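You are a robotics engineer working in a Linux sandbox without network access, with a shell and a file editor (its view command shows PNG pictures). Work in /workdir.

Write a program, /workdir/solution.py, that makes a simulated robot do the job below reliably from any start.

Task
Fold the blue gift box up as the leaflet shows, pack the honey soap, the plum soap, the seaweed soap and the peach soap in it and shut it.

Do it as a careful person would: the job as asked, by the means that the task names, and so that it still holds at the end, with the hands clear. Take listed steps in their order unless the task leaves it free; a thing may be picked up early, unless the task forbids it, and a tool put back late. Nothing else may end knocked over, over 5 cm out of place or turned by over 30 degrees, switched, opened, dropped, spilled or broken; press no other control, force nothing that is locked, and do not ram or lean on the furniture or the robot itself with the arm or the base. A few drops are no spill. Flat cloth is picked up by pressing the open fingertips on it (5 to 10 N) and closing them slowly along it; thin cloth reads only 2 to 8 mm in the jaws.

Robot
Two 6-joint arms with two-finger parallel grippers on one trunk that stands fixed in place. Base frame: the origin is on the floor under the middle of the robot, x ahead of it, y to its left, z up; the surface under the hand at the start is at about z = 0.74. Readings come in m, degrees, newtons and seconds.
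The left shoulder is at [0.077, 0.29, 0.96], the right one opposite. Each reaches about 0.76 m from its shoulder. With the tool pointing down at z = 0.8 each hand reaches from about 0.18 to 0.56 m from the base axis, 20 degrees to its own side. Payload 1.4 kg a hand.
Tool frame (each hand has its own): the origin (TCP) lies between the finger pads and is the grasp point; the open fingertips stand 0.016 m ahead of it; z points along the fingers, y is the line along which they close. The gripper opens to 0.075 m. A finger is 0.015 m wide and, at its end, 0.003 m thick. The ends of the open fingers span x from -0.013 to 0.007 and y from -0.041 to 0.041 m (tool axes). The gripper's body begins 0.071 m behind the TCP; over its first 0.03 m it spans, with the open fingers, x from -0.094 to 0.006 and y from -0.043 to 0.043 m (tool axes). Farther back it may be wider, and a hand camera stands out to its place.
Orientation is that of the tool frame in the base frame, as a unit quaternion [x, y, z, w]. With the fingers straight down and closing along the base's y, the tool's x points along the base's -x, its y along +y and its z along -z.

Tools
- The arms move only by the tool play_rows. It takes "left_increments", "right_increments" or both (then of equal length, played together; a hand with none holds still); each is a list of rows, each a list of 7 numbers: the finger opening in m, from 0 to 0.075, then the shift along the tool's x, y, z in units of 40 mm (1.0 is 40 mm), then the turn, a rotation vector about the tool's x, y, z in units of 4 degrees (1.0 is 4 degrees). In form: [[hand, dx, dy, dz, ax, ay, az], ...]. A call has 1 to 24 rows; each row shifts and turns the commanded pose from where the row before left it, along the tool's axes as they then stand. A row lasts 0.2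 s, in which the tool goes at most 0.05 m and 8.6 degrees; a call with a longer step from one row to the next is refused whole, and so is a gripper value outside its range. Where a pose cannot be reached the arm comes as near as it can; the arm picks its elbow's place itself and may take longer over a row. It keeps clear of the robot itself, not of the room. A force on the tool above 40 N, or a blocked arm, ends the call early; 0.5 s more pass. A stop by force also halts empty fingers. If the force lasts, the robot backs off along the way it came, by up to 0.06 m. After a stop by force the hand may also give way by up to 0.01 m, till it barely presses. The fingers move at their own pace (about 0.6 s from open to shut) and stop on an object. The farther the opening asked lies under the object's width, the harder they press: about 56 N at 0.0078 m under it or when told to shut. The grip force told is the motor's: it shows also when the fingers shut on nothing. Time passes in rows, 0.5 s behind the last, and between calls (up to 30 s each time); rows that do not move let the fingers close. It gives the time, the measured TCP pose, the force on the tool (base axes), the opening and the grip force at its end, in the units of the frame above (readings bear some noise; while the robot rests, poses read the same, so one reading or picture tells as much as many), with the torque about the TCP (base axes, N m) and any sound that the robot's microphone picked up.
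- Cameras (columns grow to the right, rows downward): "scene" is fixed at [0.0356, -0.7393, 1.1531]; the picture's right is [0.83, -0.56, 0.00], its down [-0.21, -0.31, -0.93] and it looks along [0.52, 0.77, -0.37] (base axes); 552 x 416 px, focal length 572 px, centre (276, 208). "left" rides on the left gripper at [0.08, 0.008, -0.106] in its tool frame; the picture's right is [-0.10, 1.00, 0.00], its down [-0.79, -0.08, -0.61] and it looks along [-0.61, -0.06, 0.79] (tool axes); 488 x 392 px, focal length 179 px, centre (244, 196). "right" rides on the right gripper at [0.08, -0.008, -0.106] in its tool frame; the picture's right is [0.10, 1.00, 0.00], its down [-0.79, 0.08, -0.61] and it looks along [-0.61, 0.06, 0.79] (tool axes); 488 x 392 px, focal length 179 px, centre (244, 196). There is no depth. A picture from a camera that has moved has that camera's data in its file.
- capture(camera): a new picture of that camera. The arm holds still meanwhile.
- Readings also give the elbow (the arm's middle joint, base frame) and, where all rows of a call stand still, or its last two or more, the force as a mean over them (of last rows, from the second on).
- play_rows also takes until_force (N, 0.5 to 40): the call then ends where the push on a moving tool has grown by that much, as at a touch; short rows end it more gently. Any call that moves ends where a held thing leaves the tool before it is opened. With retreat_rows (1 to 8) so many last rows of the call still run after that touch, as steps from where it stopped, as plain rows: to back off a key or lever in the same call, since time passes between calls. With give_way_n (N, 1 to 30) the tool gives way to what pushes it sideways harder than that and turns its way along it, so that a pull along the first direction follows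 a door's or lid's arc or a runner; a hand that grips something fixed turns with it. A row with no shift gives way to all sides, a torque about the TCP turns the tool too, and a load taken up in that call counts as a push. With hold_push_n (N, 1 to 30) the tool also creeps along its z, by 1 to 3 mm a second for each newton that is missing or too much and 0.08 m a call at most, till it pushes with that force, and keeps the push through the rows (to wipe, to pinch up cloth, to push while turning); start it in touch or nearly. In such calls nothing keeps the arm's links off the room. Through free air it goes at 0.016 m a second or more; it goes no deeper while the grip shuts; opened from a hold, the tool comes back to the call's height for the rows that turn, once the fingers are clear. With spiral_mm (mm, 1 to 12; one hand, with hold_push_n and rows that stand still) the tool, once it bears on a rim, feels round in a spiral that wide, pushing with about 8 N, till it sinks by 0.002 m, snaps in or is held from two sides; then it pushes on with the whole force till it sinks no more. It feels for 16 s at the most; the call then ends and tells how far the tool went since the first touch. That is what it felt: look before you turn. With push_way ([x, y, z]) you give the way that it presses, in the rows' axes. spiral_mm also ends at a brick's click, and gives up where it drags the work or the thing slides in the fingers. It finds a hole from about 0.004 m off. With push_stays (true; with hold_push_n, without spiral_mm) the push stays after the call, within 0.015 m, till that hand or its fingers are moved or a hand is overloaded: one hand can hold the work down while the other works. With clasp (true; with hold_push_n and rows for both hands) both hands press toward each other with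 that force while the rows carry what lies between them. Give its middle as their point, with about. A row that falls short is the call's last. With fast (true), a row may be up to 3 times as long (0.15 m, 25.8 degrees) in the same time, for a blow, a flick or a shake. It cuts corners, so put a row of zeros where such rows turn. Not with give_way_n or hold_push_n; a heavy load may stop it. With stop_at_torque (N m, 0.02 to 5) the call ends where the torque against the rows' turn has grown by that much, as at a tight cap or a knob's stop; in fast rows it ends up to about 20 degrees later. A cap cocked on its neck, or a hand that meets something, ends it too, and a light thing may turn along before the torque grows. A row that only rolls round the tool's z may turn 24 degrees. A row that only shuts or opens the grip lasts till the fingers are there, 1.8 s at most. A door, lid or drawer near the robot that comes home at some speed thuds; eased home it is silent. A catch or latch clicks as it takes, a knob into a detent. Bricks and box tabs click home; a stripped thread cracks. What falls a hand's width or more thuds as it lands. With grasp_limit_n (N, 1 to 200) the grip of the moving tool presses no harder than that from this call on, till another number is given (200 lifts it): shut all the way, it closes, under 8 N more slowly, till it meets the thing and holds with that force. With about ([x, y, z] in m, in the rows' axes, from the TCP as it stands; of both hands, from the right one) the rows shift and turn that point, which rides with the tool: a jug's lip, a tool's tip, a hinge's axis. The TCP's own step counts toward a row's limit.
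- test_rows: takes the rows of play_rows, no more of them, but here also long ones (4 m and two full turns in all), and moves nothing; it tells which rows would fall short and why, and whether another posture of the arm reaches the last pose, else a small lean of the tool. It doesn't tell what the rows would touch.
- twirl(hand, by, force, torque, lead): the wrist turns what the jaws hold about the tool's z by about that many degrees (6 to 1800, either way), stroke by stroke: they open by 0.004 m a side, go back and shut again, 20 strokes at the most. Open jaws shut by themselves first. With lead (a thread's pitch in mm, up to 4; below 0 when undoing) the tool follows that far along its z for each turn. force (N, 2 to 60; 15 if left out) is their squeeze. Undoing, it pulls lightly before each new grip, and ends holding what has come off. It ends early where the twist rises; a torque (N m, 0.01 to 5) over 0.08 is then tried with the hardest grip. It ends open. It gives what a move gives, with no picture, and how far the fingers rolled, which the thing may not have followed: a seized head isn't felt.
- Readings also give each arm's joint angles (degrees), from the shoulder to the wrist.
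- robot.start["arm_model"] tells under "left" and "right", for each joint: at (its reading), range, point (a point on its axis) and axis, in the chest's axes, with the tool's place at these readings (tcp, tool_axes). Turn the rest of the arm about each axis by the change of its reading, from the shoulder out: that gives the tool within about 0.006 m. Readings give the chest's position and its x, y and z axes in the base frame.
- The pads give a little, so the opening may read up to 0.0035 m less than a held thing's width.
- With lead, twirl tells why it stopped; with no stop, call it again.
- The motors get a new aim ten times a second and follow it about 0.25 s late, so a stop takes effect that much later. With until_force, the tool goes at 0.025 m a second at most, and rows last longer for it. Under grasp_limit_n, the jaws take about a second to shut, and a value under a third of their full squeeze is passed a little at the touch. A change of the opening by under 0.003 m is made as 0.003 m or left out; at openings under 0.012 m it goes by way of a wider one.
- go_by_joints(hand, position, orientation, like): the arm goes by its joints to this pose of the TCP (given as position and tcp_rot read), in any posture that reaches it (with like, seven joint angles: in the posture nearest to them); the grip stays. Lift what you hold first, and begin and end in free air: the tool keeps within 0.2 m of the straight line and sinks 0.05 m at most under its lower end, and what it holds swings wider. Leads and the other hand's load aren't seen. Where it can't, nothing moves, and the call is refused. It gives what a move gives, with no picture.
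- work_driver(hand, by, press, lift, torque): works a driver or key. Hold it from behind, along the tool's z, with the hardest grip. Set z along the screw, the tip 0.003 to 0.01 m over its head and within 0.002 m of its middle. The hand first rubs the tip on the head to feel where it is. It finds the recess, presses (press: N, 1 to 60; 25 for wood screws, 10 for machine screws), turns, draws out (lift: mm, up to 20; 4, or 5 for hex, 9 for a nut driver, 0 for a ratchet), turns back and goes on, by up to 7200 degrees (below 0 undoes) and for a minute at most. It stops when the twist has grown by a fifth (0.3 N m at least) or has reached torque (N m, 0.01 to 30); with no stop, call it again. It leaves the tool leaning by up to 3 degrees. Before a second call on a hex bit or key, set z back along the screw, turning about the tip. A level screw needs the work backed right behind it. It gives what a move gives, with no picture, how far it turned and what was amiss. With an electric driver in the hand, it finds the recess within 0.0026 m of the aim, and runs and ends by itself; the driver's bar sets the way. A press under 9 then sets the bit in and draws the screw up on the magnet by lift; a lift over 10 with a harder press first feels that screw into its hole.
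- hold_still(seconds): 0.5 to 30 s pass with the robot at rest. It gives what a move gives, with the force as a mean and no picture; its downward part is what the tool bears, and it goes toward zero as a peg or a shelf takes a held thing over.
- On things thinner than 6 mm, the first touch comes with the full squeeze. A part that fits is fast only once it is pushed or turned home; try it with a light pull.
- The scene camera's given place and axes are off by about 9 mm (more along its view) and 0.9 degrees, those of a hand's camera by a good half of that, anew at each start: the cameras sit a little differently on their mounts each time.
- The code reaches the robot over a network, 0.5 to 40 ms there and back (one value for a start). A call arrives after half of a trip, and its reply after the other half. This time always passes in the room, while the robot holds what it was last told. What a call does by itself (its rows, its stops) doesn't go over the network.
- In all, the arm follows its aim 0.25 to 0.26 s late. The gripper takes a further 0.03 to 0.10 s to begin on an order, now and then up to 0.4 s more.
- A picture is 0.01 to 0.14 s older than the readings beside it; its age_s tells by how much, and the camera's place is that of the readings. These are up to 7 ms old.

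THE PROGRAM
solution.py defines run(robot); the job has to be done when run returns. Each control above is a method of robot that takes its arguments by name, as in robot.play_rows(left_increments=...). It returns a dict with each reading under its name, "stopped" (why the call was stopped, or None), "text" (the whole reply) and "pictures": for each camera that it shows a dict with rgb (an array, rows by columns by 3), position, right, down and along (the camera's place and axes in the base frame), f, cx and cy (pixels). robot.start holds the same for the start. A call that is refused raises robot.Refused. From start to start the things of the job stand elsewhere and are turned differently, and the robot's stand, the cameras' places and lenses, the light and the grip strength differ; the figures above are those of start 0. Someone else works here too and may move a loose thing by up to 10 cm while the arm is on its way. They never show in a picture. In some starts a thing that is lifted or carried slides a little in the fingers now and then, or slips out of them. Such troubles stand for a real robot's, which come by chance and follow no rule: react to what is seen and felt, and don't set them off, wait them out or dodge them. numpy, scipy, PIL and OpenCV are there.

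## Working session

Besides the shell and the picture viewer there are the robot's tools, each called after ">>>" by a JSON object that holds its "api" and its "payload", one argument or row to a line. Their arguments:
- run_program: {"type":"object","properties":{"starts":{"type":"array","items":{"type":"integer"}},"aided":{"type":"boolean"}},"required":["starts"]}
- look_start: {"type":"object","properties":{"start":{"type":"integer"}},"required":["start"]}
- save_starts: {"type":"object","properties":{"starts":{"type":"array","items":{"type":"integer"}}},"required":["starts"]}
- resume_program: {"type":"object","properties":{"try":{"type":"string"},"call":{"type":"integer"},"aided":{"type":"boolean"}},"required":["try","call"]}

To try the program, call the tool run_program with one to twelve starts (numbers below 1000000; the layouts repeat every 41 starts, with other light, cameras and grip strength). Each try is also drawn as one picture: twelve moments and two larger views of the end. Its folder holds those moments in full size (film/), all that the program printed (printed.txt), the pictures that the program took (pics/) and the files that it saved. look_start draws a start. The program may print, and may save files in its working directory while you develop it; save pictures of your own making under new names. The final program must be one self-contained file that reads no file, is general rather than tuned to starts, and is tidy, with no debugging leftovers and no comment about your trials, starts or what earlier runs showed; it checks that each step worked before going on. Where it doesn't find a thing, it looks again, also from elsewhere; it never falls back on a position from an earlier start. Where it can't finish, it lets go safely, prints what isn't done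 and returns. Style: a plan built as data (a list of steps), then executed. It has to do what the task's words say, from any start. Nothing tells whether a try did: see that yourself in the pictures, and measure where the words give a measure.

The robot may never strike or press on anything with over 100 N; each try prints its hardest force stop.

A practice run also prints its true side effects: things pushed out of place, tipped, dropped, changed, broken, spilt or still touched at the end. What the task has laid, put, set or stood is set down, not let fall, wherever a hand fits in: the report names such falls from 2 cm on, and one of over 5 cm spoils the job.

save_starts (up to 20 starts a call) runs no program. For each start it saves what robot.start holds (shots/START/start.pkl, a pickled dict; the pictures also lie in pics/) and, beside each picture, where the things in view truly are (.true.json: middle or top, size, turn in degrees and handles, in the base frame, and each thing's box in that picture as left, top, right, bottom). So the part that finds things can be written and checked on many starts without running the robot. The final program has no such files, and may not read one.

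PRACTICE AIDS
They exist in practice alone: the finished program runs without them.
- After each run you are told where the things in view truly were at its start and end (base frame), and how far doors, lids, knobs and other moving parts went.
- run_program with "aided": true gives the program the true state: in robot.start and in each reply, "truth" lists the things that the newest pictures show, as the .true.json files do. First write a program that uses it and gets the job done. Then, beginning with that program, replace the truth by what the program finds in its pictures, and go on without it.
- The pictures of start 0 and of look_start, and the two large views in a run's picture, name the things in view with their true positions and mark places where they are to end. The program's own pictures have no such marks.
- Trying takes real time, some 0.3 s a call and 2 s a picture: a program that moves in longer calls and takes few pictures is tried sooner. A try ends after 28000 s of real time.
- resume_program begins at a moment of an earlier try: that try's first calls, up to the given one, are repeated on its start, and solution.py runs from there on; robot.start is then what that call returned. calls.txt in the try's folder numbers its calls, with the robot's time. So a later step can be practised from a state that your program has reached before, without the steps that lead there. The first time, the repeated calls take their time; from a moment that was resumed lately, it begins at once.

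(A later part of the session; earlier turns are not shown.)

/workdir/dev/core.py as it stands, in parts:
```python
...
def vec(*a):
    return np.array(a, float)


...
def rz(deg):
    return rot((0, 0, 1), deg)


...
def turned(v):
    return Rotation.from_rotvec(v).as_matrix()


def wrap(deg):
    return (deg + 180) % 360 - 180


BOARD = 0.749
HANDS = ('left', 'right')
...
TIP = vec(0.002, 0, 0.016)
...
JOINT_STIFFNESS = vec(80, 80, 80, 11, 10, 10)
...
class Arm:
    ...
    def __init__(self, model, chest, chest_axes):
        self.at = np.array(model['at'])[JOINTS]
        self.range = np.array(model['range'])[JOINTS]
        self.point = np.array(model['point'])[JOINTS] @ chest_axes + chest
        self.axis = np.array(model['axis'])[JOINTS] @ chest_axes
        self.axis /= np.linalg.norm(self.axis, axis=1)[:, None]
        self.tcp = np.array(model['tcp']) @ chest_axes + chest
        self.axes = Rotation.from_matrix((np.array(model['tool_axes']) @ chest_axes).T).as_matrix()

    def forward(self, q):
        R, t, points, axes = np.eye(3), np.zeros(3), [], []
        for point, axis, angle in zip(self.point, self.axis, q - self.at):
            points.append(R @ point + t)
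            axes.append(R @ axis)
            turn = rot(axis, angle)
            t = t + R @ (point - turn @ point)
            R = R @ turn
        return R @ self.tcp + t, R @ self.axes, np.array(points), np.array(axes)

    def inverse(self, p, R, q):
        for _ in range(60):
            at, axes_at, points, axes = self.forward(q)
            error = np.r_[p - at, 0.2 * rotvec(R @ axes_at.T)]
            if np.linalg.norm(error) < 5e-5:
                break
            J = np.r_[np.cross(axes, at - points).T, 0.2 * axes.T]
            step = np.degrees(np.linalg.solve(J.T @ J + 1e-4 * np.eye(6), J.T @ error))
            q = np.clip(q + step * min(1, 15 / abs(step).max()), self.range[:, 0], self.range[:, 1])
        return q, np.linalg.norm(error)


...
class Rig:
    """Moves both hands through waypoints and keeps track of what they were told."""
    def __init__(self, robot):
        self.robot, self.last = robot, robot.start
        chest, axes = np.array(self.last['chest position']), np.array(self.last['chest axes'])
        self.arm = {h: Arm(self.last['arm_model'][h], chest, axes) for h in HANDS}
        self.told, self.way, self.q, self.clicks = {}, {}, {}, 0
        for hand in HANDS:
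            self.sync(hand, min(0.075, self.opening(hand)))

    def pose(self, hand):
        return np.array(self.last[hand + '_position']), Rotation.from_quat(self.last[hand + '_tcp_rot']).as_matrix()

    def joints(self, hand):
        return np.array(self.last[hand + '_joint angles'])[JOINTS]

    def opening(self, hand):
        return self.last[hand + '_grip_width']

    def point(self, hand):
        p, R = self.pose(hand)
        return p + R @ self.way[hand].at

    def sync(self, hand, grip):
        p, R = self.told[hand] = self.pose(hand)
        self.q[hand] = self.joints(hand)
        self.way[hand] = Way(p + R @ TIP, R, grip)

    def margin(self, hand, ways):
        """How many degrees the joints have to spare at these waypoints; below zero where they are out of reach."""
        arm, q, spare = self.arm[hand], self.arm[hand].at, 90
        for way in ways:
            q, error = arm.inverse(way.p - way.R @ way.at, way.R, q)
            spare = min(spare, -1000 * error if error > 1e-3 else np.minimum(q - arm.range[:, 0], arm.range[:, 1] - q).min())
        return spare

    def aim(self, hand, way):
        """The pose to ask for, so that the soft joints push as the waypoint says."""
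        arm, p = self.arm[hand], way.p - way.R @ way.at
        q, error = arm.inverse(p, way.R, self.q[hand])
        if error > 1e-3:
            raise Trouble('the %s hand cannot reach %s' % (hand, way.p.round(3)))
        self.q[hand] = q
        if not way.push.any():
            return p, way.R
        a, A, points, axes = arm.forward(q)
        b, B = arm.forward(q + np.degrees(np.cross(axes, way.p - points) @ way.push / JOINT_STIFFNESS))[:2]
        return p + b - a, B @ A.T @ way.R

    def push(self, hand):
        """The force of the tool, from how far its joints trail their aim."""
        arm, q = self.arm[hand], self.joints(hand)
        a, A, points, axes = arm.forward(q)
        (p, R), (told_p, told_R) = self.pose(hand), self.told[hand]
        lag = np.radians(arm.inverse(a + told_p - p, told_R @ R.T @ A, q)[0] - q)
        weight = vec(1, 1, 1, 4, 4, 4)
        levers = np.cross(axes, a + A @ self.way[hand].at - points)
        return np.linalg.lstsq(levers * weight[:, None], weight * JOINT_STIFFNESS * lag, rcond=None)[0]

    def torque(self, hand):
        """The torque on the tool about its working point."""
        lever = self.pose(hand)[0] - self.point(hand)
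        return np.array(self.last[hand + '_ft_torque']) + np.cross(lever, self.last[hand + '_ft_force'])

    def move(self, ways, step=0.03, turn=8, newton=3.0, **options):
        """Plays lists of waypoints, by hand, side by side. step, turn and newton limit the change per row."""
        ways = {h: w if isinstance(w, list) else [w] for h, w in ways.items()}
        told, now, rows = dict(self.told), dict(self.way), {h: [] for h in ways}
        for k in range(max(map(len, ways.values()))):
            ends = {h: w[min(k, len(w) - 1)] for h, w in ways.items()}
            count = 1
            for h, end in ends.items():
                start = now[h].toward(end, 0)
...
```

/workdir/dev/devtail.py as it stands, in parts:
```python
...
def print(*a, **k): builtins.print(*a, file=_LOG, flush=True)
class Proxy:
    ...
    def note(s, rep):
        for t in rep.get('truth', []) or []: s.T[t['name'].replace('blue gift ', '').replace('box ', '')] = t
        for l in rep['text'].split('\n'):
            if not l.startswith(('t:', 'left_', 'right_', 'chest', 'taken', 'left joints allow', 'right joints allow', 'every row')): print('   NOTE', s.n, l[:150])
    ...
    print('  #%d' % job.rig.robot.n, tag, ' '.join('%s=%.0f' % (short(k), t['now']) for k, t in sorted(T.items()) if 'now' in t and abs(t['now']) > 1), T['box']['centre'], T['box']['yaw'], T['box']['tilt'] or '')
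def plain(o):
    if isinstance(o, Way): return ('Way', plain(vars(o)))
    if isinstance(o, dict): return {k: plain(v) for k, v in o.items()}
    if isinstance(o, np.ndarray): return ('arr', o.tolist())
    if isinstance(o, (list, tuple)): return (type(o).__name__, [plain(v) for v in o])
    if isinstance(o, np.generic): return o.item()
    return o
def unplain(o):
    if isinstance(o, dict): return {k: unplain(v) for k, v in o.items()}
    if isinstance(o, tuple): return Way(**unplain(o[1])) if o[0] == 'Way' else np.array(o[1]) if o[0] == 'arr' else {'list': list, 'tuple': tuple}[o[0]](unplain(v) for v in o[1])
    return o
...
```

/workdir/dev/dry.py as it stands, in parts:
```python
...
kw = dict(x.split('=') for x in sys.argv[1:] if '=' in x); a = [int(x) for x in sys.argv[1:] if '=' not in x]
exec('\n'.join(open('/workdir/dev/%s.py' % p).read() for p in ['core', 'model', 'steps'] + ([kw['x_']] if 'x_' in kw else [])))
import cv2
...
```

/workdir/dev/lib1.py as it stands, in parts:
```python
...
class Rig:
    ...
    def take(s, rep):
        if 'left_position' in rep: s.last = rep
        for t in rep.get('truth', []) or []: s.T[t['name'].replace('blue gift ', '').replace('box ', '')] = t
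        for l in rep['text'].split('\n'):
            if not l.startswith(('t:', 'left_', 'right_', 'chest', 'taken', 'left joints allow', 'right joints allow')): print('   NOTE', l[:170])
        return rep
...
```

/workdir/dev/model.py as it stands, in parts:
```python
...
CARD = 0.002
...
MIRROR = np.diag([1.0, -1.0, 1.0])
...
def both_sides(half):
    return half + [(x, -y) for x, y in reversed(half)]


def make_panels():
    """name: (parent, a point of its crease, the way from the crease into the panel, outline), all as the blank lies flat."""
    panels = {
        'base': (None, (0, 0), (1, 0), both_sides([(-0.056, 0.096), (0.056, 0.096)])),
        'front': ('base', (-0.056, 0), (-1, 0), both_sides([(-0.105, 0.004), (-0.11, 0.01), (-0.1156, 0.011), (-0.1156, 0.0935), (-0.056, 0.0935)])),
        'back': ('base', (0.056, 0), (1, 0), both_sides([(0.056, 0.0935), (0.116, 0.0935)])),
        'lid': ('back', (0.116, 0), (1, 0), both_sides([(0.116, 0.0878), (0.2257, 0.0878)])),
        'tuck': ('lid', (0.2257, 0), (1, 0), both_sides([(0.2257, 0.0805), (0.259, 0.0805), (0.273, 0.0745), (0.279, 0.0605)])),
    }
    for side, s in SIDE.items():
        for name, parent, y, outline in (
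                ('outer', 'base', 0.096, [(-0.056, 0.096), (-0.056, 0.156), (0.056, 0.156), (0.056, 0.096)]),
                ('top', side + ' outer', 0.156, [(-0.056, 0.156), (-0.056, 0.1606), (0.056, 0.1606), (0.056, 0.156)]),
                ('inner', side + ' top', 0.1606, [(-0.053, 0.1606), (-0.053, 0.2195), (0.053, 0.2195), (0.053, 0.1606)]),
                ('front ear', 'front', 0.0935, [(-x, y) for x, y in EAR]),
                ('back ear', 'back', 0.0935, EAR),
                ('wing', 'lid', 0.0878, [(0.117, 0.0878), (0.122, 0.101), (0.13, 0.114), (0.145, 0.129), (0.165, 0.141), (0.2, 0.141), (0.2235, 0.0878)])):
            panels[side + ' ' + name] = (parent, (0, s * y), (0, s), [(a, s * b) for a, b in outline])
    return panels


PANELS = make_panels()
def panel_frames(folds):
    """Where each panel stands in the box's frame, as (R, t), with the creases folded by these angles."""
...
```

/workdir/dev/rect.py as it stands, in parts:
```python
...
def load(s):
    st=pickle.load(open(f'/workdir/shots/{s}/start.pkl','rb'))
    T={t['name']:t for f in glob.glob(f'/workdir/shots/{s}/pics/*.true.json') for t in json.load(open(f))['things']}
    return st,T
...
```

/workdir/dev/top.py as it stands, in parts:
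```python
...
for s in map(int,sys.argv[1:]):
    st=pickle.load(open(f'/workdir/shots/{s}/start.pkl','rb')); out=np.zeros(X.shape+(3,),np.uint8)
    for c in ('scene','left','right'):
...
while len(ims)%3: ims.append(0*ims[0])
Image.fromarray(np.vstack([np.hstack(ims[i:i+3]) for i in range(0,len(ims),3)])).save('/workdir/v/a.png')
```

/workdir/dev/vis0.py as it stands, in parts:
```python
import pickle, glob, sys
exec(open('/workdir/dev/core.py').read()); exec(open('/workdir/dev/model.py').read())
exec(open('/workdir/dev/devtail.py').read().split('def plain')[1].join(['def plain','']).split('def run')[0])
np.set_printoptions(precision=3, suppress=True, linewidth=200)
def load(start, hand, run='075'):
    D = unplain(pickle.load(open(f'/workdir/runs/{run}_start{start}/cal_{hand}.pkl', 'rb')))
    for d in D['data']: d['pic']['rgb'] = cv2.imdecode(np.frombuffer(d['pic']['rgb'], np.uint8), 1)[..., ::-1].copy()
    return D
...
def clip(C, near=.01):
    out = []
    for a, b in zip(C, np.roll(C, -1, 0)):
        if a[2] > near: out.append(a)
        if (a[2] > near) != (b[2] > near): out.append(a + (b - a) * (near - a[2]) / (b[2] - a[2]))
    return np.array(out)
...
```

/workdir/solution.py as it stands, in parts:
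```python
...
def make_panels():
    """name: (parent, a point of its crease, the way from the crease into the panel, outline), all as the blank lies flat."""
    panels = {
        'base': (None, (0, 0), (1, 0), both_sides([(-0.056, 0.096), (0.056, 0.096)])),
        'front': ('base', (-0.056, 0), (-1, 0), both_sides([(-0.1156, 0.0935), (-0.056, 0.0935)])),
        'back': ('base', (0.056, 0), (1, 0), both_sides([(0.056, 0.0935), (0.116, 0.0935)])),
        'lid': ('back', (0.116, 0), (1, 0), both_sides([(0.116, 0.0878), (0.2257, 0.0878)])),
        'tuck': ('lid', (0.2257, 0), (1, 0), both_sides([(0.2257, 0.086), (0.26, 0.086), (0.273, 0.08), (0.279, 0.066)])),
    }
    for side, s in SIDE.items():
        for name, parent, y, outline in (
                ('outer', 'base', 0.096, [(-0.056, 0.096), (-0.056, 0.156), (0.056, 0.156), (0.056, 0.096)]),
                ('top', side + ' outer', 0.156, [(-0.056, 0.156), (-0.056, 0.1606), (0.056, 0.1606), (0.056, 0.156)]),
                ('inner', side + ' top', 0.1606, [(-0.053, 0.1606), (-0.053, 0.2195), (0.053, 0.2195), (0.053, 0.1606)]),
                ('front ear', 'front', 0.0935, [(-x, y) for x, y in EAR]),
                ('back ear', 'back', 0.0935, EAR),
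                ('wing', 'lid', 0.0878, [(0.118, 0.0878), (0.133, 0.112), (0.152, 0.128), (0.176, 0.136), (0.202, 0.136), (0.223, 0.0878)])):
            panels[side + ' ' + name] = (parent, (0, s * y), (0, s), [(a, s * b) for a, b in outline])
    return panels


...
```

```bash
cd /workdir; python3 - <<'E'
s=open('dev/model.py').read()
s=s.replace("both_sides([(-0.105, 0.004), (-0.11, 0.01), (-0.1156, 0.011), (-0.1156, 0.0935), (-0.056, 0.0935)])","both_sides([(-0.1156, 0.0935), (-0.056, 0.0935)])")
open('dev/model.py','w').write(s)
s=open('dev/core.py').read()
s=s.replace('''        self.axes = Rotation.from_matrix((np.array(model['tool_axes']) @ chest_axes).T).as_matrix()
''','''        self.axes = Rotation.from_matrix((np.array(model['tool_axes']) @ chest_axes).T).as_matrix()
        self.errors = np.zeros(7)

    def error_shares(self, q):
        """How the arm's errors (six joint offsets and the shoulder's sag) add to each joint's reading."""
        points = self.forward(q)[2]
        return np.c_[np.eye(6), np.eye(6)[1] * (np.linalg.norm((points[4] - points[1])[:2]) - 0.28)]

    def error(self, q):
        return self.error_shares(q) @ self.errors
''')
s=s.replace('''    def inverse(self, p, R, q):
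        for _ in range(60):''','''    def limits(self):
        return self.range[:, 0] + self.errors[:6], self.range[:, 1] + self.errors[:6]

    def inverse(self, p, R, q):
        for _ in range(60):''')
s=s.replace("self.range[:, 0], self.range[:, 1])\n        return q,","*self.limits())\n        return q,")
s=s.replace('''    def pose(self, hand):
        return np.array(self.last[hand + '_position'])''','''    def reading(self, hand):
        return np.array(self.last[hand + '_position'])''')
s=s.replace('''    def opening(self, hand):''','''    def pose(self, hand):
        """The tool's place and axes, then the joints' points and axes, with the arm's errors made up for."""
        arm, q = self.arm[hand], self.joints(hand)
        return arm.forward(q + arm.error(q))

    def opening(self, hand):''')
s=s.replace('''        p, R = self.pose(hand)
        return p + R @ self.way[hand].at''','''        p, R = self.pose(hand)[:2]
        return p + R @ self.way[hand].at''')
s=s.replace('''        p, R = self.told[hand] = self.pose(hand)
        self.q[hand] = self.joints(hand)
''','''        p, R = self.pose(hand)[:2]
        self.told[hand], self.q[hand] = self.reading(hand), self.joints(hand)
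''')
s=s.replace('''            spare = min(spare, -1000 * error if error > 1e-3 else np.minimum(q - arm.range[:, 0], arm.range[:, 1] - q).min())''','''            low, high = arm.limits()
            spare = min(spare, -1000 * error if error > 1e-3 else np.minimum(q - low, high - q).min())''')
s=s.replace('''        arm, p = self.arm[hand], way.p - way.R @ way.at
        q, error = arm.inverse(p, way.R, self.q[hand])''','''        arm = self.arm[hand]
        q, error = arm.inverse(way.p - way.R @ way.at, way.R, self.q[hand])''')
s=s.replace('''        if not way.push.any():
            return p, way.R
        a, A, points, axes = arm.forward(q)
        b, B = arm.forward(q + np.degrees(np.cross(axes, way.p - points) @ way.push / JOINT_STIFFNESS))[:2]
        return p + b - a, B @ A.T @ way.R
''','''        points, axes = arm.forward(q)[2:]
        return arm.forward(q - arm.error(q) + np.degrees(np.cross(axes, way.p - points) @ way.push / JOINT_STIFFNESS))[:2]
''')
s=s.replace("(p, R), (told_p, told_R) = self.pose(hand), self.told[hand]","(p, R), (told_p, told_R) = self.reading(hand), self.told[hand]")
i=s.index("    def torque(self"); j=s.index("    def move(self")
s=s[:i]+s[j:]
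open('dev/core.py','w').write(s)
E
cat > dev/vision.py <<'E'

# Seeing: the box's edges are matched with those in the pictures.
NAMES = list(PANELS)
FOLDS = NAMES[1:]
CAMERAS = HANDS + ('scene',)
CUBE = np.array([(x, y, z) for x in (-1, 1) for y in (-1, 1) for z in (-1, 1)], float)
BALL = np.r_[CUBE * 0.65, np.eye(3) * 1.1, -np.eye(3) * 1.1]
BLUE = 0.19


def hangs_on(name, fold):
    return name is not None and (name == fold or hangs_on(PANELS[name][0], fold))


def panel_sides():
    """Each panel as half planes, and points along its sides with their outward way and their panel's number."""
    planes, points, ways, owners = np.zeros((len(NAMES), 8, 3)), [], [], []
    for k, name in enumerate(NAMES):
        outline = np.array(PANELS[name][3])
        for i, (a, b) in enumerate(zip(outline, np.roll(outline, -1, 0))):
            way = (b - a)[::-1] * (1, -1) / np.linalg.norm(b - a)
            way *= np.sign(way @ (a - outline.mean(0)))
            planes[k, i] = *way, -way @ a
            count = max(1, round(np.linalg.norm(b - a) / 0.006))
            points += [(*(a + (b - a) * (j + 0.5) / count), 0) for j in range(count)]
            ways += [(*way, 0)] * count
            owners += [k] * count
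    return planes, np.array(points), np.array(ways), np.array(owners)


PLANES, EDGE_POINTS, EDGE_WAYS, EDGE_OWNERS = panel_sides()
HANGS = np.array([[hangs_on(name, fold) for fold in FOLDS] for name in NAMES])


def spin_about(points, axes):
    """The motions (shift at the origin, turn) of one degree about these axes."""
    return np.radians(np.c_[np.cross(points, axes), axes])


def free_motions(point, axes):
    return np.r_[np.c_[axes.T, np.zeros((3, 3))], spin_about(np.tile(point, (3, 1)), axes.T)]


def block(low, high):
    return (vec(*low) + high) / 2 + CUBE * (vec(*high) - low) / 2


def arm_hulls(rig, hand, own):
    """Convex bodies that cover an arm, each as points. Its own camera does not see itself."""
    p, R, joints, _ = rig.pose(hand)
    half = rig.opening(hand) / 2
    finger = np.r_[block((-0.006, half - 0.003, 0.01), (0.011, half + 0.007, 0.02)),
                   block((-0.09, half - 0.003, -0.075), (0.011, half + 0.031, -0.062))]
    parts = [finger, finger @ MIRROR, block((-0.098, -0.07, -0.135), (0.012, 0.07, -0.068))]
    parts += [] if own else [block((0, -0.028, -0.138), (0.105, 0.028, -0.082))]
    links = [np.r_[a + r * BALL, b + r * BALL] for a, b, r in zip(joints, joints[1:], (0.06, 0.06, 0.05, 0.048, 0.04))]
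    return [p + part @ R.T for part in parts] + links


class View:
    """One picture, with how its camera stood and what the arms hide in it."""

    def __init__(self, rig, camera, picture):
        self.camera, self.arm = camera, rig.arm.get(camera)
        self.f, self.centre = picture['f'], vec(picture['cx'], picture['cy']) - 0.5
        p = np.array(picture['position'])
        R = Rotation.from_matrix(np.array([picture[k] for k in ('right', 'down', 'along')]).T).as_matrix()
        if self.arm:
            self.q = rig.joints(camera)
            self.shares = self.arm.error_shares(self.q)
            tool, axes = self.arm.forward(self.q)[:2]
            p, R = axes.T @ (p - tool), axes.T @ R
        self.mount = p, R
        self.rgb = cv2.GaussianBlur(picture['rgb'].astype(np.float32), (0, 0), 0.6)
        red, _, blue = np.moveaxis(self.rgb, 2, 0)
        self.layers = np.dstack([(blue - red) / (blue + red + 20), np.log(self.rgb.mean(2) + 10), np.ones_like(red)])
        self.hulls = [hull for hand in HANDS for hull in arm_hulls(rig, hand, hand == camera)]

    def place(self, errors, play=np.zeros(6)):
        """Sets where the camera stands, and how each of its errors (mount, then arm) and its play move it."""
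        p, R = self.mount
        p, R = p + R @ errors[:3], R @ turned(np.radians(errors[3:6]))
        arm = np.zeros((7, 6))
        if self.arm:
            tool, axes, points, joint_axes = self.arm.forward(self.q + self.shares @ errors[6:])
            p, R, arm = tool + axes @ p, axes @ R, self.shares.T @ spin_about(points, joint_axes)
        pivot, turn = p + R[:, 2] * (0.14 if self.arm else 0.9), turned(np.radians(play[3:]))
        self.p, self.R = pivot + play[:3] + turn @ (p - pivot), turn @ R
        self.motions = np.r_[free_motions(self.p, self.R), arm, free_motions(pivot, np.eye(3))]

    def project(self, points):
        seen = (points - self.p) @ self.R
        return self.centre + self.f * seen[..., :2] / np.maximum(seen[..., 2:], 1e-3)

    def rays(self, pixels):
        return np.insert((pixels - self.centre) / self.f, 2, 1, axis=-1) @ self.R.T

    def cover(self, hulls):
        """The pixels that these convex bodies take."""
        mask = np.zeros(self.rgb.shape[:2], np.uint8)
        for hull in hulls:
            depth = (hull - self.p) @ self.R[:, 2] - 0.01
            near, far, ahead = hull[depth <= 0, None], hull[depth > 0], depth[depth > 0]
            cuts = far + (near - far) * (ahead / (ahead - depth[depth <= 0, None]))[..., None]
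            if len(far):
                pixels = self.project(np.r_[far, cuts.reshape(-1, 3)])
                cv2.fillConvexPoly(mask, cv2.convexHull(pixels.round().astype(np.int32)), 1)
        return mask > 0

    def mask_arms(self):
        self.layers[..., 2] = ~self.cover(self.hulls)

    def sample(self, pixels, image=None):
        return cv2.remap(self.layers if image is None else image, pixels.astype(np.float32), None, cv2.INTER_LINEAR)

    def edges(self, frames, reach):
        """The box's edge points that should show: their number, place, pixel and outward normal, whether they stand
        against the background, how much of an edge the picture has along each normal, and whether it is blue within."""
        Rs, ts = frames
        eye = np.einsum('kij,ki->kj', Rs, self.p - ts)
        face = CARD * (eye[:, 2] > CARD / 2)
        R = Rs[EDGE_OWNERS]
        points = np.einsum('nij,nj->ni', R, EDGE_POINTS) + ts[EDGE_OWNERS] + R[:, :, 2] * face[EDGE_OWNERS, None]
        way = np.einsum('nij,nj->ni', R, EDGE_WAYS)
        pixels = self.project(points)
        normal = (self.project(points + 1e-4 * np.cross(R[:, :, 2], way)) - pixels)[:, ::-1] * (1, -1)
        normal *= np.sign(((self.project(points + 1e-4 * way) - pixels) * normal).sum(1))[:, None]
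        normal /= np.linalg.norm(normal, axis=1)[:, None] + 1e-12
        ids = np.flatnonzero(((points - self.p) @ self.R[:, 2] > 0.03) & (self.sample(pixels[None])[0, :, 2] > 0.99))
        rays = self.rays(np.r_[pixels[ids] - 3 * normal[ids], pixels[ids] + 3 * normal[ids]]) @ Rs
        depth = (face - eye[:, 2])[:, None] / (rays[..., 2] + 1e-12)
        hits = np.insert(eye[:, None, :2] + depth[..., None] * rays[..., :2], 2, 1, axis=2)
        depth[(depth < 0) | ((hits @ PLANES.transpose(0, 2, 1)).max(2) > 0)] = np.inf
        inner, outer = np.where(np.isinf(depth.min(0)), -1, depth.argmin(0)).reshape(2, -1)
        flush = (abs((Rs[inner, :, 2] * Rs[outer, :, 2]).sum(1)) > 0.9) & (outer >= 0)
        flush &= abs(((points[ids] - ts[outer]) * Rs[outer, :, 2]).sum(1) - face[outer]) < 0.002
        keep = (inner == EDGE_OWNERS[ids]) & ~flush
        ids, clear = ids[keep], outer[keep, None] < 0
        lines = pixels[ids, None] + normal[ids, None] * np.arange(-reach - 3, reach + 4)[:, None]
        blue, light, free = np.moveaxis(self.sample(lines) if len(ids) else np.zeros((0, 2 * reach + 7, 3)), 2, 0)
        within, beyond = blue[:, :-6], blue[:, 6:]
        strength = np.where(clear, (blue[:, 2:-4] - blue[:, 4:-2]) / 0.12 * (within - beyond > 0.1) * (beyond < BLUE),
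                            abs(light[:, 2:-4] - light[:, 4:-2]) / 0.12 * (beyond > BLUE))
        strength *= (within > BLUE) & (free[:, :-6] > 0.99) & (free[:, 6:] > 0.99)
        keep = (free[:, reach] > 0.99) & (free[:, reach + 6] > 0.99)
        ids = ids[keep]
        return ids, points[ids], pixels[ids], normal[ids], clear[keep, 0], strength[keep], within[keep, reach] > BLUE


class Sight:
    """What is known of the box (x, y, yaw, then its folds) and of the cameras' and arms' errors."""
    ERRORS = {'left': vec(0.002, 0.002, 0.007, 0.4, 0.4, 0.4, 0.7, 1.2, 1.8, 3, 1.2, 2, 2.5),
              'scene': vec(0.006, 0.006, 0.012, 0.7, 0.7, 0.7, *[1e-6] * 7)}
    ERRORS['right'] = ERRORS['left']
    PLAY = {'left': np.repeat((0.0015, 0.35), 3), 'right': np.repeat((0.0015, 0.35), 3), 'scene': np.repeat((0.001, 0.05), 3)}

    def __init__(self):
        self.box = np.zeros(3 + len(FOLDS))
        self.errors = {camera: np.zeros(13) for camera in CAMERAS}

    def __getitem__(self, fold):
        return self.box[3 + FOLDS.index(fold)]

    def __setitem__(self, fold, angle):
        self.box[3 + FOLDS.index(fold)] = angle

    def pose(self):
        return vec(*self.box[:2], BOARD), rz(self.box[2])

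    def frames(self):
        origin, axes = self.pose()
        Rs, ts = map(np.array, zip(*panel_frames(dict(zip(FOLDS, self.box[3:]))).values()))
        return axes @ Rs, origin + ts @ axes.T

    def motions(self, frames):
        creases = np.array([R @ (*PANELS[n][1], CARD / 2) + t for n, R, t in zip(NAMES, *frames)])
        axes = np.array([R @ (PANELS[n][2][1], -PANELS[n][2][0], 0) for n, R in zip(NAMES, frames[0])])
        return np.r_[free_motions(self.pose()[0], np.eye(3))[[0, 1, 5]], spin_about(creases[1:], axes[1:])]

    def fit(self, views, doubt, reaches, calibrate=False):
        """Moves the box, within its doubt, till its edges lie on the pictures'. Tells what doubt is left."""
        size = len(self.box)
        blocks = {camera: size + 13 * k + np.arange(13) for k, camera in enumerate(CAMERAS)}
        plays = size + 39 + np.arange(6 * len(views)).reshape(-1, 6)
        x = np.concatenate([self.box, *(self.errors[c] for c in CAMERAS), np.zeros(plays.size)])
        expected = x.copy()
        expected[size:] *= not calibrate
        spread = np.concatenate([doubt, *(self.ERRORS[c] * (1 if calibrate else 1e-3) for c in CAMERAS),
                                 *(self.PLAY[view.camera] for view in views)])
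        for reach in reaches:
            frames = self.frames()
            rows, misses, motions = [], [], self.motions(frames)
            for view, play in zip(views, plays):
                view.place(x[blocks[view.camera]], x[play])
                ids, points, pixels, normal, clear, strength, _ = view.edges(frames, reach)
                score = np.minimum(strength, 1.5) * (1 - 0.5 * abs(np.linspace(-1, 1, 2 * reach + 1)))
                near = abs(np.arange(2 * reach + 1) - score.argmax(1)[:, None]) <= 2
                weight = np.maximum(strength, 0) ** 3 * near + 1e-12
                miss = weight @ np.arange(-reach, reach + 1) / weight.sum(1)
                found = (score.max(1) > 0.35) & (clear | (reach < 8))
                depth = (points - view.p) @ view.R[:, 2]
                slope = np.c_[view.f * normal, -(normal * (pixels - view.centre)).sum(1)] @ view.R.T / depth[:, None]
                wrench = np.c_[slope, np.cross(points, slope)]
                row = np.zeros((len(ids), len(x)))
                row[:, :size] = wrench @ motions.T
                row[:, 3:size] *= HANGS[EDGE_OWNERS[ids]]
                row[:, np.r_[blocks[view.camera], play]] = -wrench @ view.motions.T
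                noise = np.hypot(np.where(clear, 1.0, 2.0), 0.0008 * view.f / depth)
                rows.append((row / noise[:, None])[found])
                misses.append(np.c_[miss / noise, miss][found])
            rows, misses, step = np.concatenate(rows) * spread, np.concatenate(misses), np.zeros(len(x))
            for scale in (1, 0.5, 0.3, 0.3):
                left = (misses[:, 0] - rows @ step) * misses[:, 1] / (misses[:, 0] + 1e-12)
                weighted = rows.T / (1 + (left / (scale * reach)) ** 2) ** 2 * min(1, 4 / reach) ** 2
                stiffness = weighted @ rows + np.eye(len(x))
                step = np.linalg.solve(stiffness, weighted @ misses[:, 0] + (expected - x) / spread)
            x += step * spread
            self.box, self.errors = x[:size].copy(), {c: x[blocks[c]] for c in CAMERAS}
        for view, play in zip(views, plays):
            view.place(x[blocks[view.camera]], x[play])
        return (spread * np.sqrt(np.diag(np.linalg.inv(stiffness))))[:size]

    def support(self, views):
        """For each panel: how many of its edge points should show, how many do, and how many are not even blue."""
        frames, counts = self.frames(), np.zeros((3, len(NAMES)))
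        for view in views:
            ids, *_, strength, blue = view.edges(frames, 2)
            for count, values in zip(counts, (np.ones(len(ids)), np.clip(strength.max(1), 0, 1), ~blue)):
                count += np.bincount(EDGE_OWNERS[ids], values, len(NAMES))
        return counts

    def agreement(self, views):
        return vec(-0.4, 1, -0.6) @ self.support(views).sum(1)

    def scan(self, views, fold, angles):
        """Sets a fold to the angle that agrees best with the pictures."""
        def trial(angle):
            self[fold] = angle
            return self.agreement(views)
        self[fold] = max(sorted(angles, key=lambda a: abs(a - self[fold])), key=trial)


def ground_grid(z=BOARD, gap=0.004):
    x, y = np.meshgrid(np.arange(0.1, 0.85, gap), np.arange(-0.65, 0.65, gap), indexing='ij')
    return np.dstack([x, y, np.full_like(x, z)])


def find_blank(views):
    """Where the flat blank lies, roughly, by the blue on the board's level: x, y, yaw."""
    grid, gap, blue, seen = ground_grid(), 0.004, 0, 0.5
    for view in views:
        layers = view.sample(view.project(grid))
        blue, seen = blue + np.where(layers[..., 0] > BLUE, 1, -1) * layers[..., 2], seen + layers[..., 2]
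    evidence = np.pad(blue / seen, 50).astype(np.float32)

    def best_place(yaw):
        shape = np.zeros((151, 151), np.float32)
        for panel in PANELS.values():
            cv2.fillPoly(shape, [(np.array(panel[3]) @ rz(yaw)[:2, :2].T / gap + 75)[:, ::-1].round().astype(np.int32)], 1)
        score = cv2.matchTemplate(evidence, 2 * shape - cv2.dilate(shape, np.ones((11, 11))), cv2.TM_CCORR)
        i, j = np.unravel_index(score.argmax(), score.shape)
        return score.max(), *grid[i + 25, j + 25, :2], yaw

    return max(map(best_place, range(-180, 180, 3)))[1:]
E
cat > dev/v0.py <<'E'
import pickle, glob, sys, time, json
for p in ('core','model','vision'): exec(open('/workdir/dev/%s.py'%p).read())
exec('def plain'+open('/workdir/dev/devtail.py').read().split('def plain')[1].split('def run')[0])
np.set_printoptions(precision=3, suppress=True, linewidth=200)
from PIL import Image
def draw(S, views, reach=2, scale=1):
    ims=[]
    for v in views:
        im=(255*(v.rgb/255)**.7); im[v.layers[...,2]<.5]*=(1,.75,.75); im=cv2.resize(im.astype('u1'),None,fx=scale,fy=scale)
        ids,P,px,n,clear,st,blue=v.edges(S.frames(),reach)
        for u,c,s,b in zip(px,clear,st.max(1) if len(ids) else [],blue): cv2.circle(im,tuple((((u+.5)*scale-.5)*4).round().astype(int).tolist()),4,(255,0,255) if not b else (255,0,0) if s<.4 else (0,255,0) if c else (255,255,0),-1,shift=2)
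        ims.append(np.pad(im,((0,int(416*scale)-im.shape[0]),(0,int(552*scale)-im.shape[1]),(0,0))))
    return ims
def sheet(ims, cols=3):
    while len(ims)%cols: ims.append(0*ims[0])
    Image.fromarray(np.vstack([np.hstack(ims[i:i+cols]) for i in range(0,len(ims),cols)])).save('/workdir/v/a.png')
def shot(s):
    class R: start=pickle.load(open(f'/workdir/shots/{s}/start.pkl','rb'))
    T={}
    for f in glob.glob(f'/workdir/shots/{s}/pics/*.true.json'):
        j=json.load(open(f)); j=j if isinstance(j,list) else j.get('things',j)
        for t in j: T[t['name'].replace('blue gift ','')]=t
    return Rig(R),T
E
cat > dev/t1.py <<'E'
exec(open('/workdir/dev/v0.py').read())
ims=[]
for s in range(30):
    rig,T=shot(s); S=Sight(); t=time.time()
    V=[View(rig,c,rig.last['pictures'][c]) for c in CAMERAS]
    for v in V: v.place(S.errors[v.camera]); v.mask_arms()
    S.box[:3]=find_blank(V); b=T['box']; tr=vec(*b['centre'][:2],b['yaw']+90); e0=S.box[:3]-tr; t1=time.time()-t
    sd=S.fit(V,np.r_[.02,.02,5,[.01]*17],(24,24,16,16,10,6,4,3,3),True); e=S.box[:3]-tr; c=S.support(V).sum(1)
    print(s,(e0[:2]*1000).round(),wrap(e0[2]),(e[:2]*1000).round(1),wrap(e[2]).round(1),c.round(),[round(S.support([v]).sum(1)[1]/(1+S.support([v]).sum(1)[0]),2) for v in V],'%.1f %.1f'%(t1,time.time()-t))
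    if s in(3,14): ims+=draw(S,V)
sheet(ims)
E
python3 dev/t1.py
```

```text
Traceback (most recent call last):
  File "/workdir/dev/t1.py", line 8, in <module>
    sd=S.fit(V,np.r_[.02,.02,5,[.01]*17],(24,24,16,16,10,6,4,3,3),True); e=S.box[:3]-tr; c=S.support(V).sum(1)
  File "<string>", line 211, in fit
ValueError: operands could not be broadcast together with shapes (616,76) (77,) 
```

View /workdir/v/a.png

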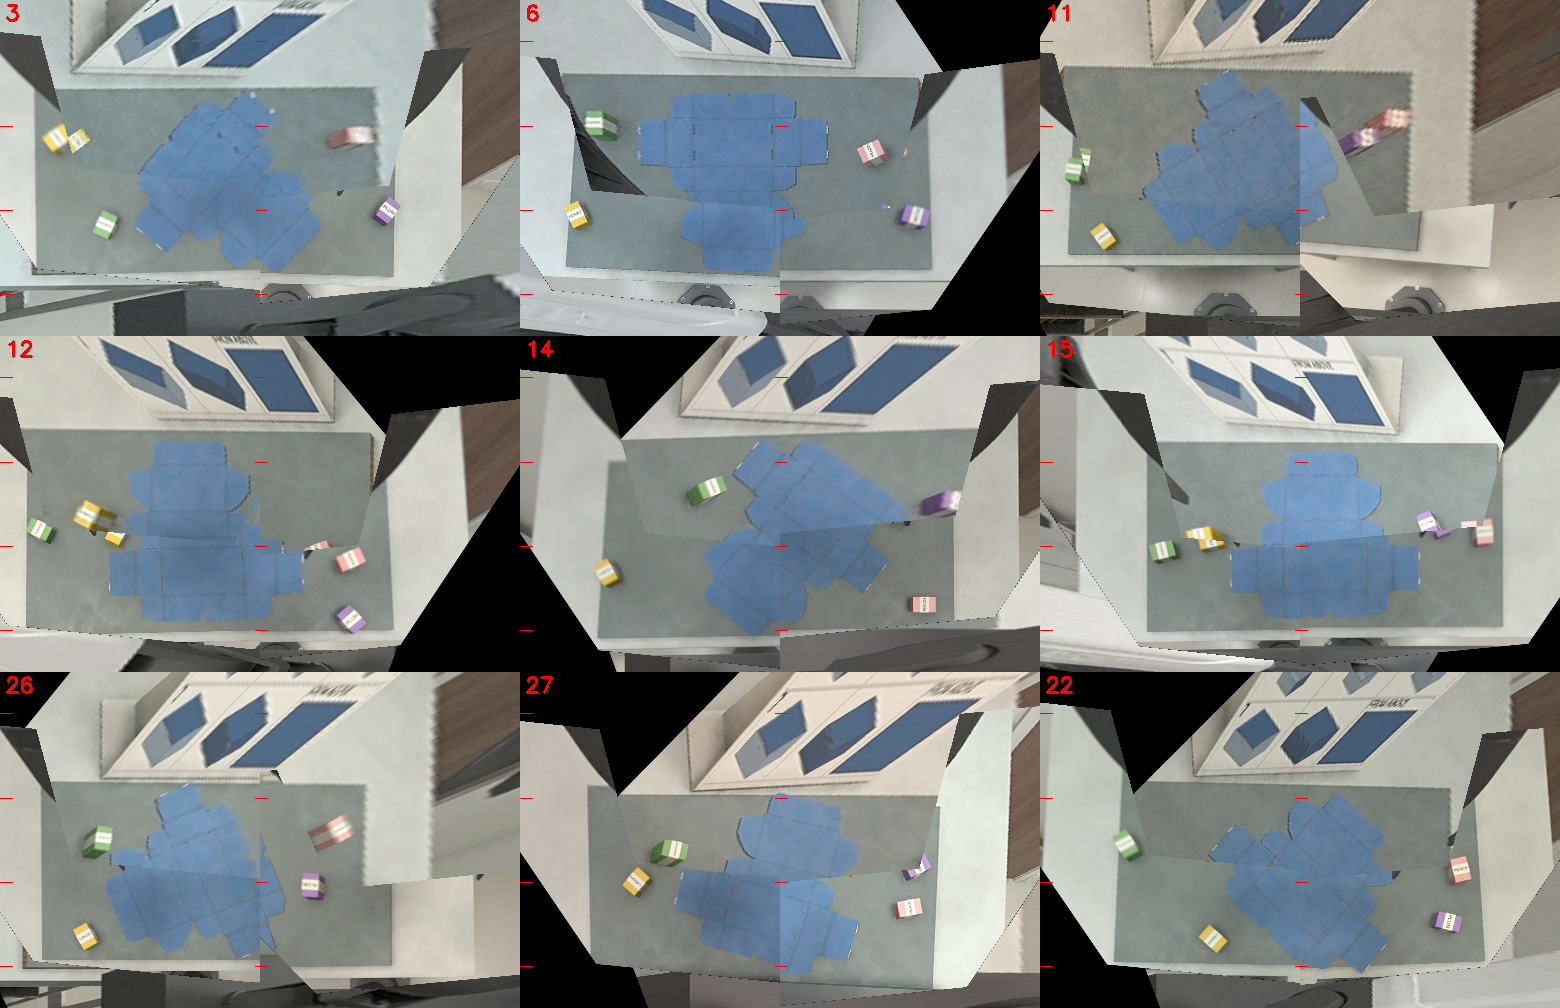

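```bash
cd /workdir; sed -i 's/\[.01\]\*17/[.01]*16/' dev/t1.py; python3 dev/t1.py
```

```text
0 [ -6. -13.] -2.0 [-13.4  -3.8] 0.3 [697. 667.  26.] [np.float64(0.95), np.float64(0.96), np.float64(0.95)] 0.2 0.3
1 [ -4. -14.] -3.0 [-1.5 -4.4] -0.1 [674. 654.   6.] [np.float64(0.96), np.float64(0.95), np.float64(0.98)] 0.2 0.3
2 [14.  5.] 2.0 [3.4 1.1] -0.2 [595. 578.   9.] [np.float64(0.95), np.float64(0.96), np.float64(0.98)] 0.2 0.3
3 [ 3. 17.] 0.0 [ 5.7 -0.4] 0.3 [726. 710.   5.] [np.float64(0.97), np.float64(0.98), np.float64(0.98)] 0.2 0.3
4 [1. 1.] 5.0 [4.6 1.5] 0.7 [692. 668.  18.] [np.float64(0.97), np.float64(0.95), np.float64(0.96)] 0.2 0.3
5 [8. 9.] -1.0 [7.8 0.1] -0.2 [637. 617.  15.] [np.float64(0.97), np.float64(0.96), np.float64(0.96)] 0.2 0.3
6 [  6. -12.] -1.0 [12.7 -7.5] -0.8 [693. 681.   0.] [np.float64(0.98), np.float64(0.97), np.float64(0.98)] 0.2 0.3
7 [10.  2.] 1.0 [-3.9  1.2] 0.4 [726. 714.   7.] [np.float64(0.97), np.float64(0.98), np.float64(0.99)] 0.2 0.3
8 [12. 14.] 0.0 [-4.7  0.8] -0.6 [665. 649.  10.] [np.float64(0.96), np.float64(0.96), np.float64(0.99)] 0.2 0.3
9 [16. 26.] 0.0 [-4.1  1.1] 0.2 [562. 547.   9.] [np.float64(0.97), np.float64(0.95), np.float64(0.98)] 0.2 0.3
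10 [-11. -22.] 0.0 [-12.3  -2.3] 0.3 [693. 673.  13.] [np.float64(0.96), np.float64(0.96), np.float64(0.98)] 0.2 0.3
11 [-15.   3.] -1.0 [9.1 7.3] -0.4 [609. 589.  13.] [np.float64(0.98), np.float64(0.98), np.float64(0.94)] 0.2 0.3
12 [ -8. -10.] 3.0 [6.6 2.4] -0.5 [682. 663.  13.] [np.float64(0.96), np.float64(0.95), np.float64(0.99)] 0.2 0.3
13 [ 8. 10.] 0.0 [-8.6  1. ] 0.1 [698. 680.  11.] [np.float64(0.97), np.float64(0.97), np.float64(0.98)] 0.2 0.3
14 [-8. 12.] 0.0 [8.7 4. ] 0.9 [735. 714.  10.] [np.float64(0.96), np.float64(0.97), np.float64(0.97)] 0.2 0.3
15 [0. 2.] 0.0 [-1.2  2.9] 0.1 [714. 691.  16.] [np.float64(0.97), np.float64(0.96), np.float64(0.96)] 0.2 0.3
16 [ 5. 13.] -2.0 [3.8 4.6] -0.3 [686. 661.  19.] [np.float64(0.97), np.float64(0.93), np.float64(0.97)] 0.2 0.3
17 [ -2. -16.] 1.0 [4.9 1.3] 0.7 [726. 712.  11.] [np.float64(0.98), np.float64(0.98), np.float64(0.97)] 0.2 0.3
18 [-2.  2.] 0.0 [-8.  -0.1] -0.2 [700. 677.   9.] [np.float64(0.95), np.float64(0.96), np.float64(0.98)] 0.2 0.3
19 [-16.  10.] 0.0 [ 0.2 -4.8] -0.1 [614. 596.   9.] [np.float64(0.96), np.float64(0.95), np.float64(0.98)] 0.2 0.3
20 [-4.  4.] 0.0 [2.9 3.2] 0.4 [736. 713.  13.] [np.float64(0.96), np.float64(0.96), np.float64(0.97)] 0.2 0.3
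21 [ 4. -4.] 0.0 [-8.4 -6.8] -0.5 [707. 688.  11.] [np.float64(0.97), np.float64(0.95), np.float64(0.99)] 0.2 0.3
22 [-8. 16.] -1.0 [3.9 4.5] 0.3 [686. 661.  20.] [np.float64(0.96), np.float64(0.95), np.float64(0.96)] 0.2 0.3
23 [-20. -12.] 0.0 [-0.6 -8.8] -0.7 [564. 548.  13.] [np.float64(0.97), np.float64(0.95), np.float64(0.98)] 0.2 0.3
24 [0. 0.] 0.0 [11.8 -6.6] -1.2 [688. 670.   5.] [np.float64(0.97), np.float64(0.97), np.float64(0.97)] 0.2 0.3
25 [4. 6.] 0.0 [-3.  -2.2] -0.1 [633. 613.  14.] [np.float64(0.96), np.float64(0.97), np.float64(0.97)] 0.2 0.3
26 [ 1. 13.] 1.0 [3.  0.9] 0.7 [623. 584.  30.] [np.float64(0.97), np.float64(0.95), np.float64(0.9)] 0.2 0.3
27 [ 8. -4.] -1.0 [-3.   1.5] -0.3 [749. 706.  43.] [np.float64(0.96), np.float64(0.97), np.float64(0.9)] 0.2 0.3
28 [ 4. -6.] 0.0 [-3.3 -5.7] 0.2 [758. 733.  26.] [np.float64(0.96), np.float64(0.96), np.float64(0.97)] 0.2 0.3
29 [  0. -10.] 0.0 [-8.6 -4.1] 0.2 [654. 636.  12.] [np.float64(0.97), np.float64(0.96), np.float64(0.97)] 0.2 0.3
```

```bash
cd /workdir; cat > dev/t2.py <<'E'
exec(open('/workdir/dev/v0.py').read())
def load(start, hand, run='075'):
    D = unplain(pickle.load(open(f'/workdir/runs/{run}_start{start}/cal_{hand}.pkl', 'rb')))
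    for d in D['data']: d['pic']['rgb'] = cv2.imdecode(np.frombuffer(d['pic']['rgb'], np.uint8), 1)[..., ::-1].copy()
    return D
rng=np.random.default_rng(0)
for s in (0,6,18,23):
    rig,T=shot(s); b=T['box']; tr=vec(*b['centre'][:2],b['yaw']+90); V={}
    V0=[View(rig,c,rig.last['pictures'][c]) for c in CAMERAS]
    for v in V0: v.place(np.zeros(13)); v.mask_arms()
    for h in HANDS:
        V[h]=[]
        for d in load(s,h)['data']:
            q=list(d['q']); q.insert(2,0); rig.last[h+'_joint angles']=q; rig.last[h+'_grip_width']=d['grip']
            v=View(rig,h,d['pic']); v.hulls=arm_hulls(rig,h,True); v.place(np.zeros(13)); v.mask_arms(); V[h].append(v)
    def cal(views):
        S=Sight(); S.box[:3]=find_blank(V0); S.fit(V0,np.r_[.02,.02,5,[.01]*16],(24,24,16,16,10,6,4),True)
        S.fit(V0+views,np.r_[.02,.02,5,[.01]*16],(24,24,16,16,10,6,4,3,3),True); return S
    def tips(S):
        o,a=S.pose(); out=[]
        for h in HANDS:
            for v in V[h]:
                p,R=v.arm.forward(v.q+v.shares@S.errors[h][6:])[:2]; out.append((p+R@TIP-o)@a)
        return np.array(out)
    t=time.time(); F=cal(V['left']+V['right']); ref=tips(F); print(s,'full',((F.box[:3]-tr)*(1000,1000,1)).round(1),'%.1fs'%(time.time()-t)); print(F.errors['left']*([1000]*3+[1]*10),F.errors['right']*([1000]*3+[1]*10),sep='\n')
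    for n in (0,2,4,7,10):
        E=[]
        for k in range(6 if n else 1):
            S=cal([V[h][i] for h in HANDS for i in rng.choice(26,n,replace=False)]); E.append(tips(S)-ref)
        E=np.array(E)*1000; print('  n',n,'rms',np.sqrt((E**2).mean((0,1))).round(1),'max',abs(E).max((0,1)).round(1))
    if s==0:
        F.fit(V['right'][:6],np.r_[.02,.02,5,[.01]*16],(6,4,3)); sheet(draw(F,V['right'][:6]))
E
python3 dev/t2.py
```

```text
0 full [-12.    2.2  -0. ] 3.0s
[ 0.95   2.06   3.274 -0.222 -0.076 -0.084 -0.652 -0.065  0.568  2.721 -0.464 -1.452  0.303]
[ 0.556  6.354 13.374 -0.107  0.172  0.245  0.604 -0.592  0.779  1.528  1.045  3.759  2.054]
  n 0 rms [6.3 4.1 1.6] max [12.2  8.   3.4]
  n 2 rms [2.4 1.5 1.4] max [7.5 4.5 3.3]
  n 4 rms [1.  0.8 0.9] max [2.4 2.  2.8]
  n 7 rms [0.9 0.5 0.7] max [2.  1.6 2.3]
  n 10 rms [0.5 0.6 0.5] max [1.7 1.5 1.5]
6 full [   3.9    3.1 -359.5] 2.9s
[ 0.739 -1.462 -7.62  -0.227  0.207 -0.017 -0.896 -0.318  0.734 -1.342 -0.452  1.741  0.41 ]
[ 1.694 -3.97  -1.694  0.293 -0.301 -0.456  0.32  -1.02   1.344 -3.558 -0.902 -0.946  2.032]
  n 0 rms [3.5 3.7 5.5] max [5.9 6.3 8.6]
  n 2 rms [1.4 1.6 1.9] max [4.2 4.2 4.8]
  n 4 rms [0.9 1.2 0.9] max [2.2 3.  2.4]
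  n 7 rms [0.8 0.9 0.8] max [2.4 3.9 2.4]
  n 10 rms [0.6 0.8 0.7] max [1.8 3.4 2.5]
18 full [-7.5 -3.1 -0.5] 2.4s
[-0.372 -2.692  4.12   0.002  0.048  0.205  0.545 -0.037  0.335  0.409 -0.038 -2.745  0.962]
[ 1.274  4.454  0.501  0.127 -0.116 -0.209 -0.424 -0.326  0.486  1.882  0.352  0.68   1.162]
  n 0 rms [3.8 1.  1.7] max [6.1 2.4 3.8]
  n 2 rms [1.3 1.4 0.8] max [3.2 3.  2.3]
  n 4 rms [0.6 1.2 1. ] max [1.4 2.3 2.7]
  n 7 rms [0.4 0.9 0.8] max [1.1 2.6 2.7]
  n 10 rms [0.5 0.5 0.6] max [1.2 1.5 1.7]
23 full [ 1.7 -9.2 -1.3] 3.0s
[ 0.404 -2.183 -3.292 -0.173 -0.256 -0.129  1.634 -0.527  0.403 -2.661  0.609 -2.199  0.753]
[ 2.21  -0.232 -6.955 -0.02   0.463  0.162 -0.662  0.15  -0.17   1.444  2.495  0.936  0.152]
  n 0 rms [3.2 7.  4. ] max [6.  9.3 7. ]
  n 2 rms [0.9 1.8 1.2] max [2.  4.8 4.3]
  n 4 rms [0.8 1.3 0.8] max [2.4 3.9 2.7]
  n 7 rms [0.5 0.7 0.5] max [1.1 1.8 1.2]
  n 10 rms [0.4 0.5 0.3] max [0.8 1.4 0.9]
```

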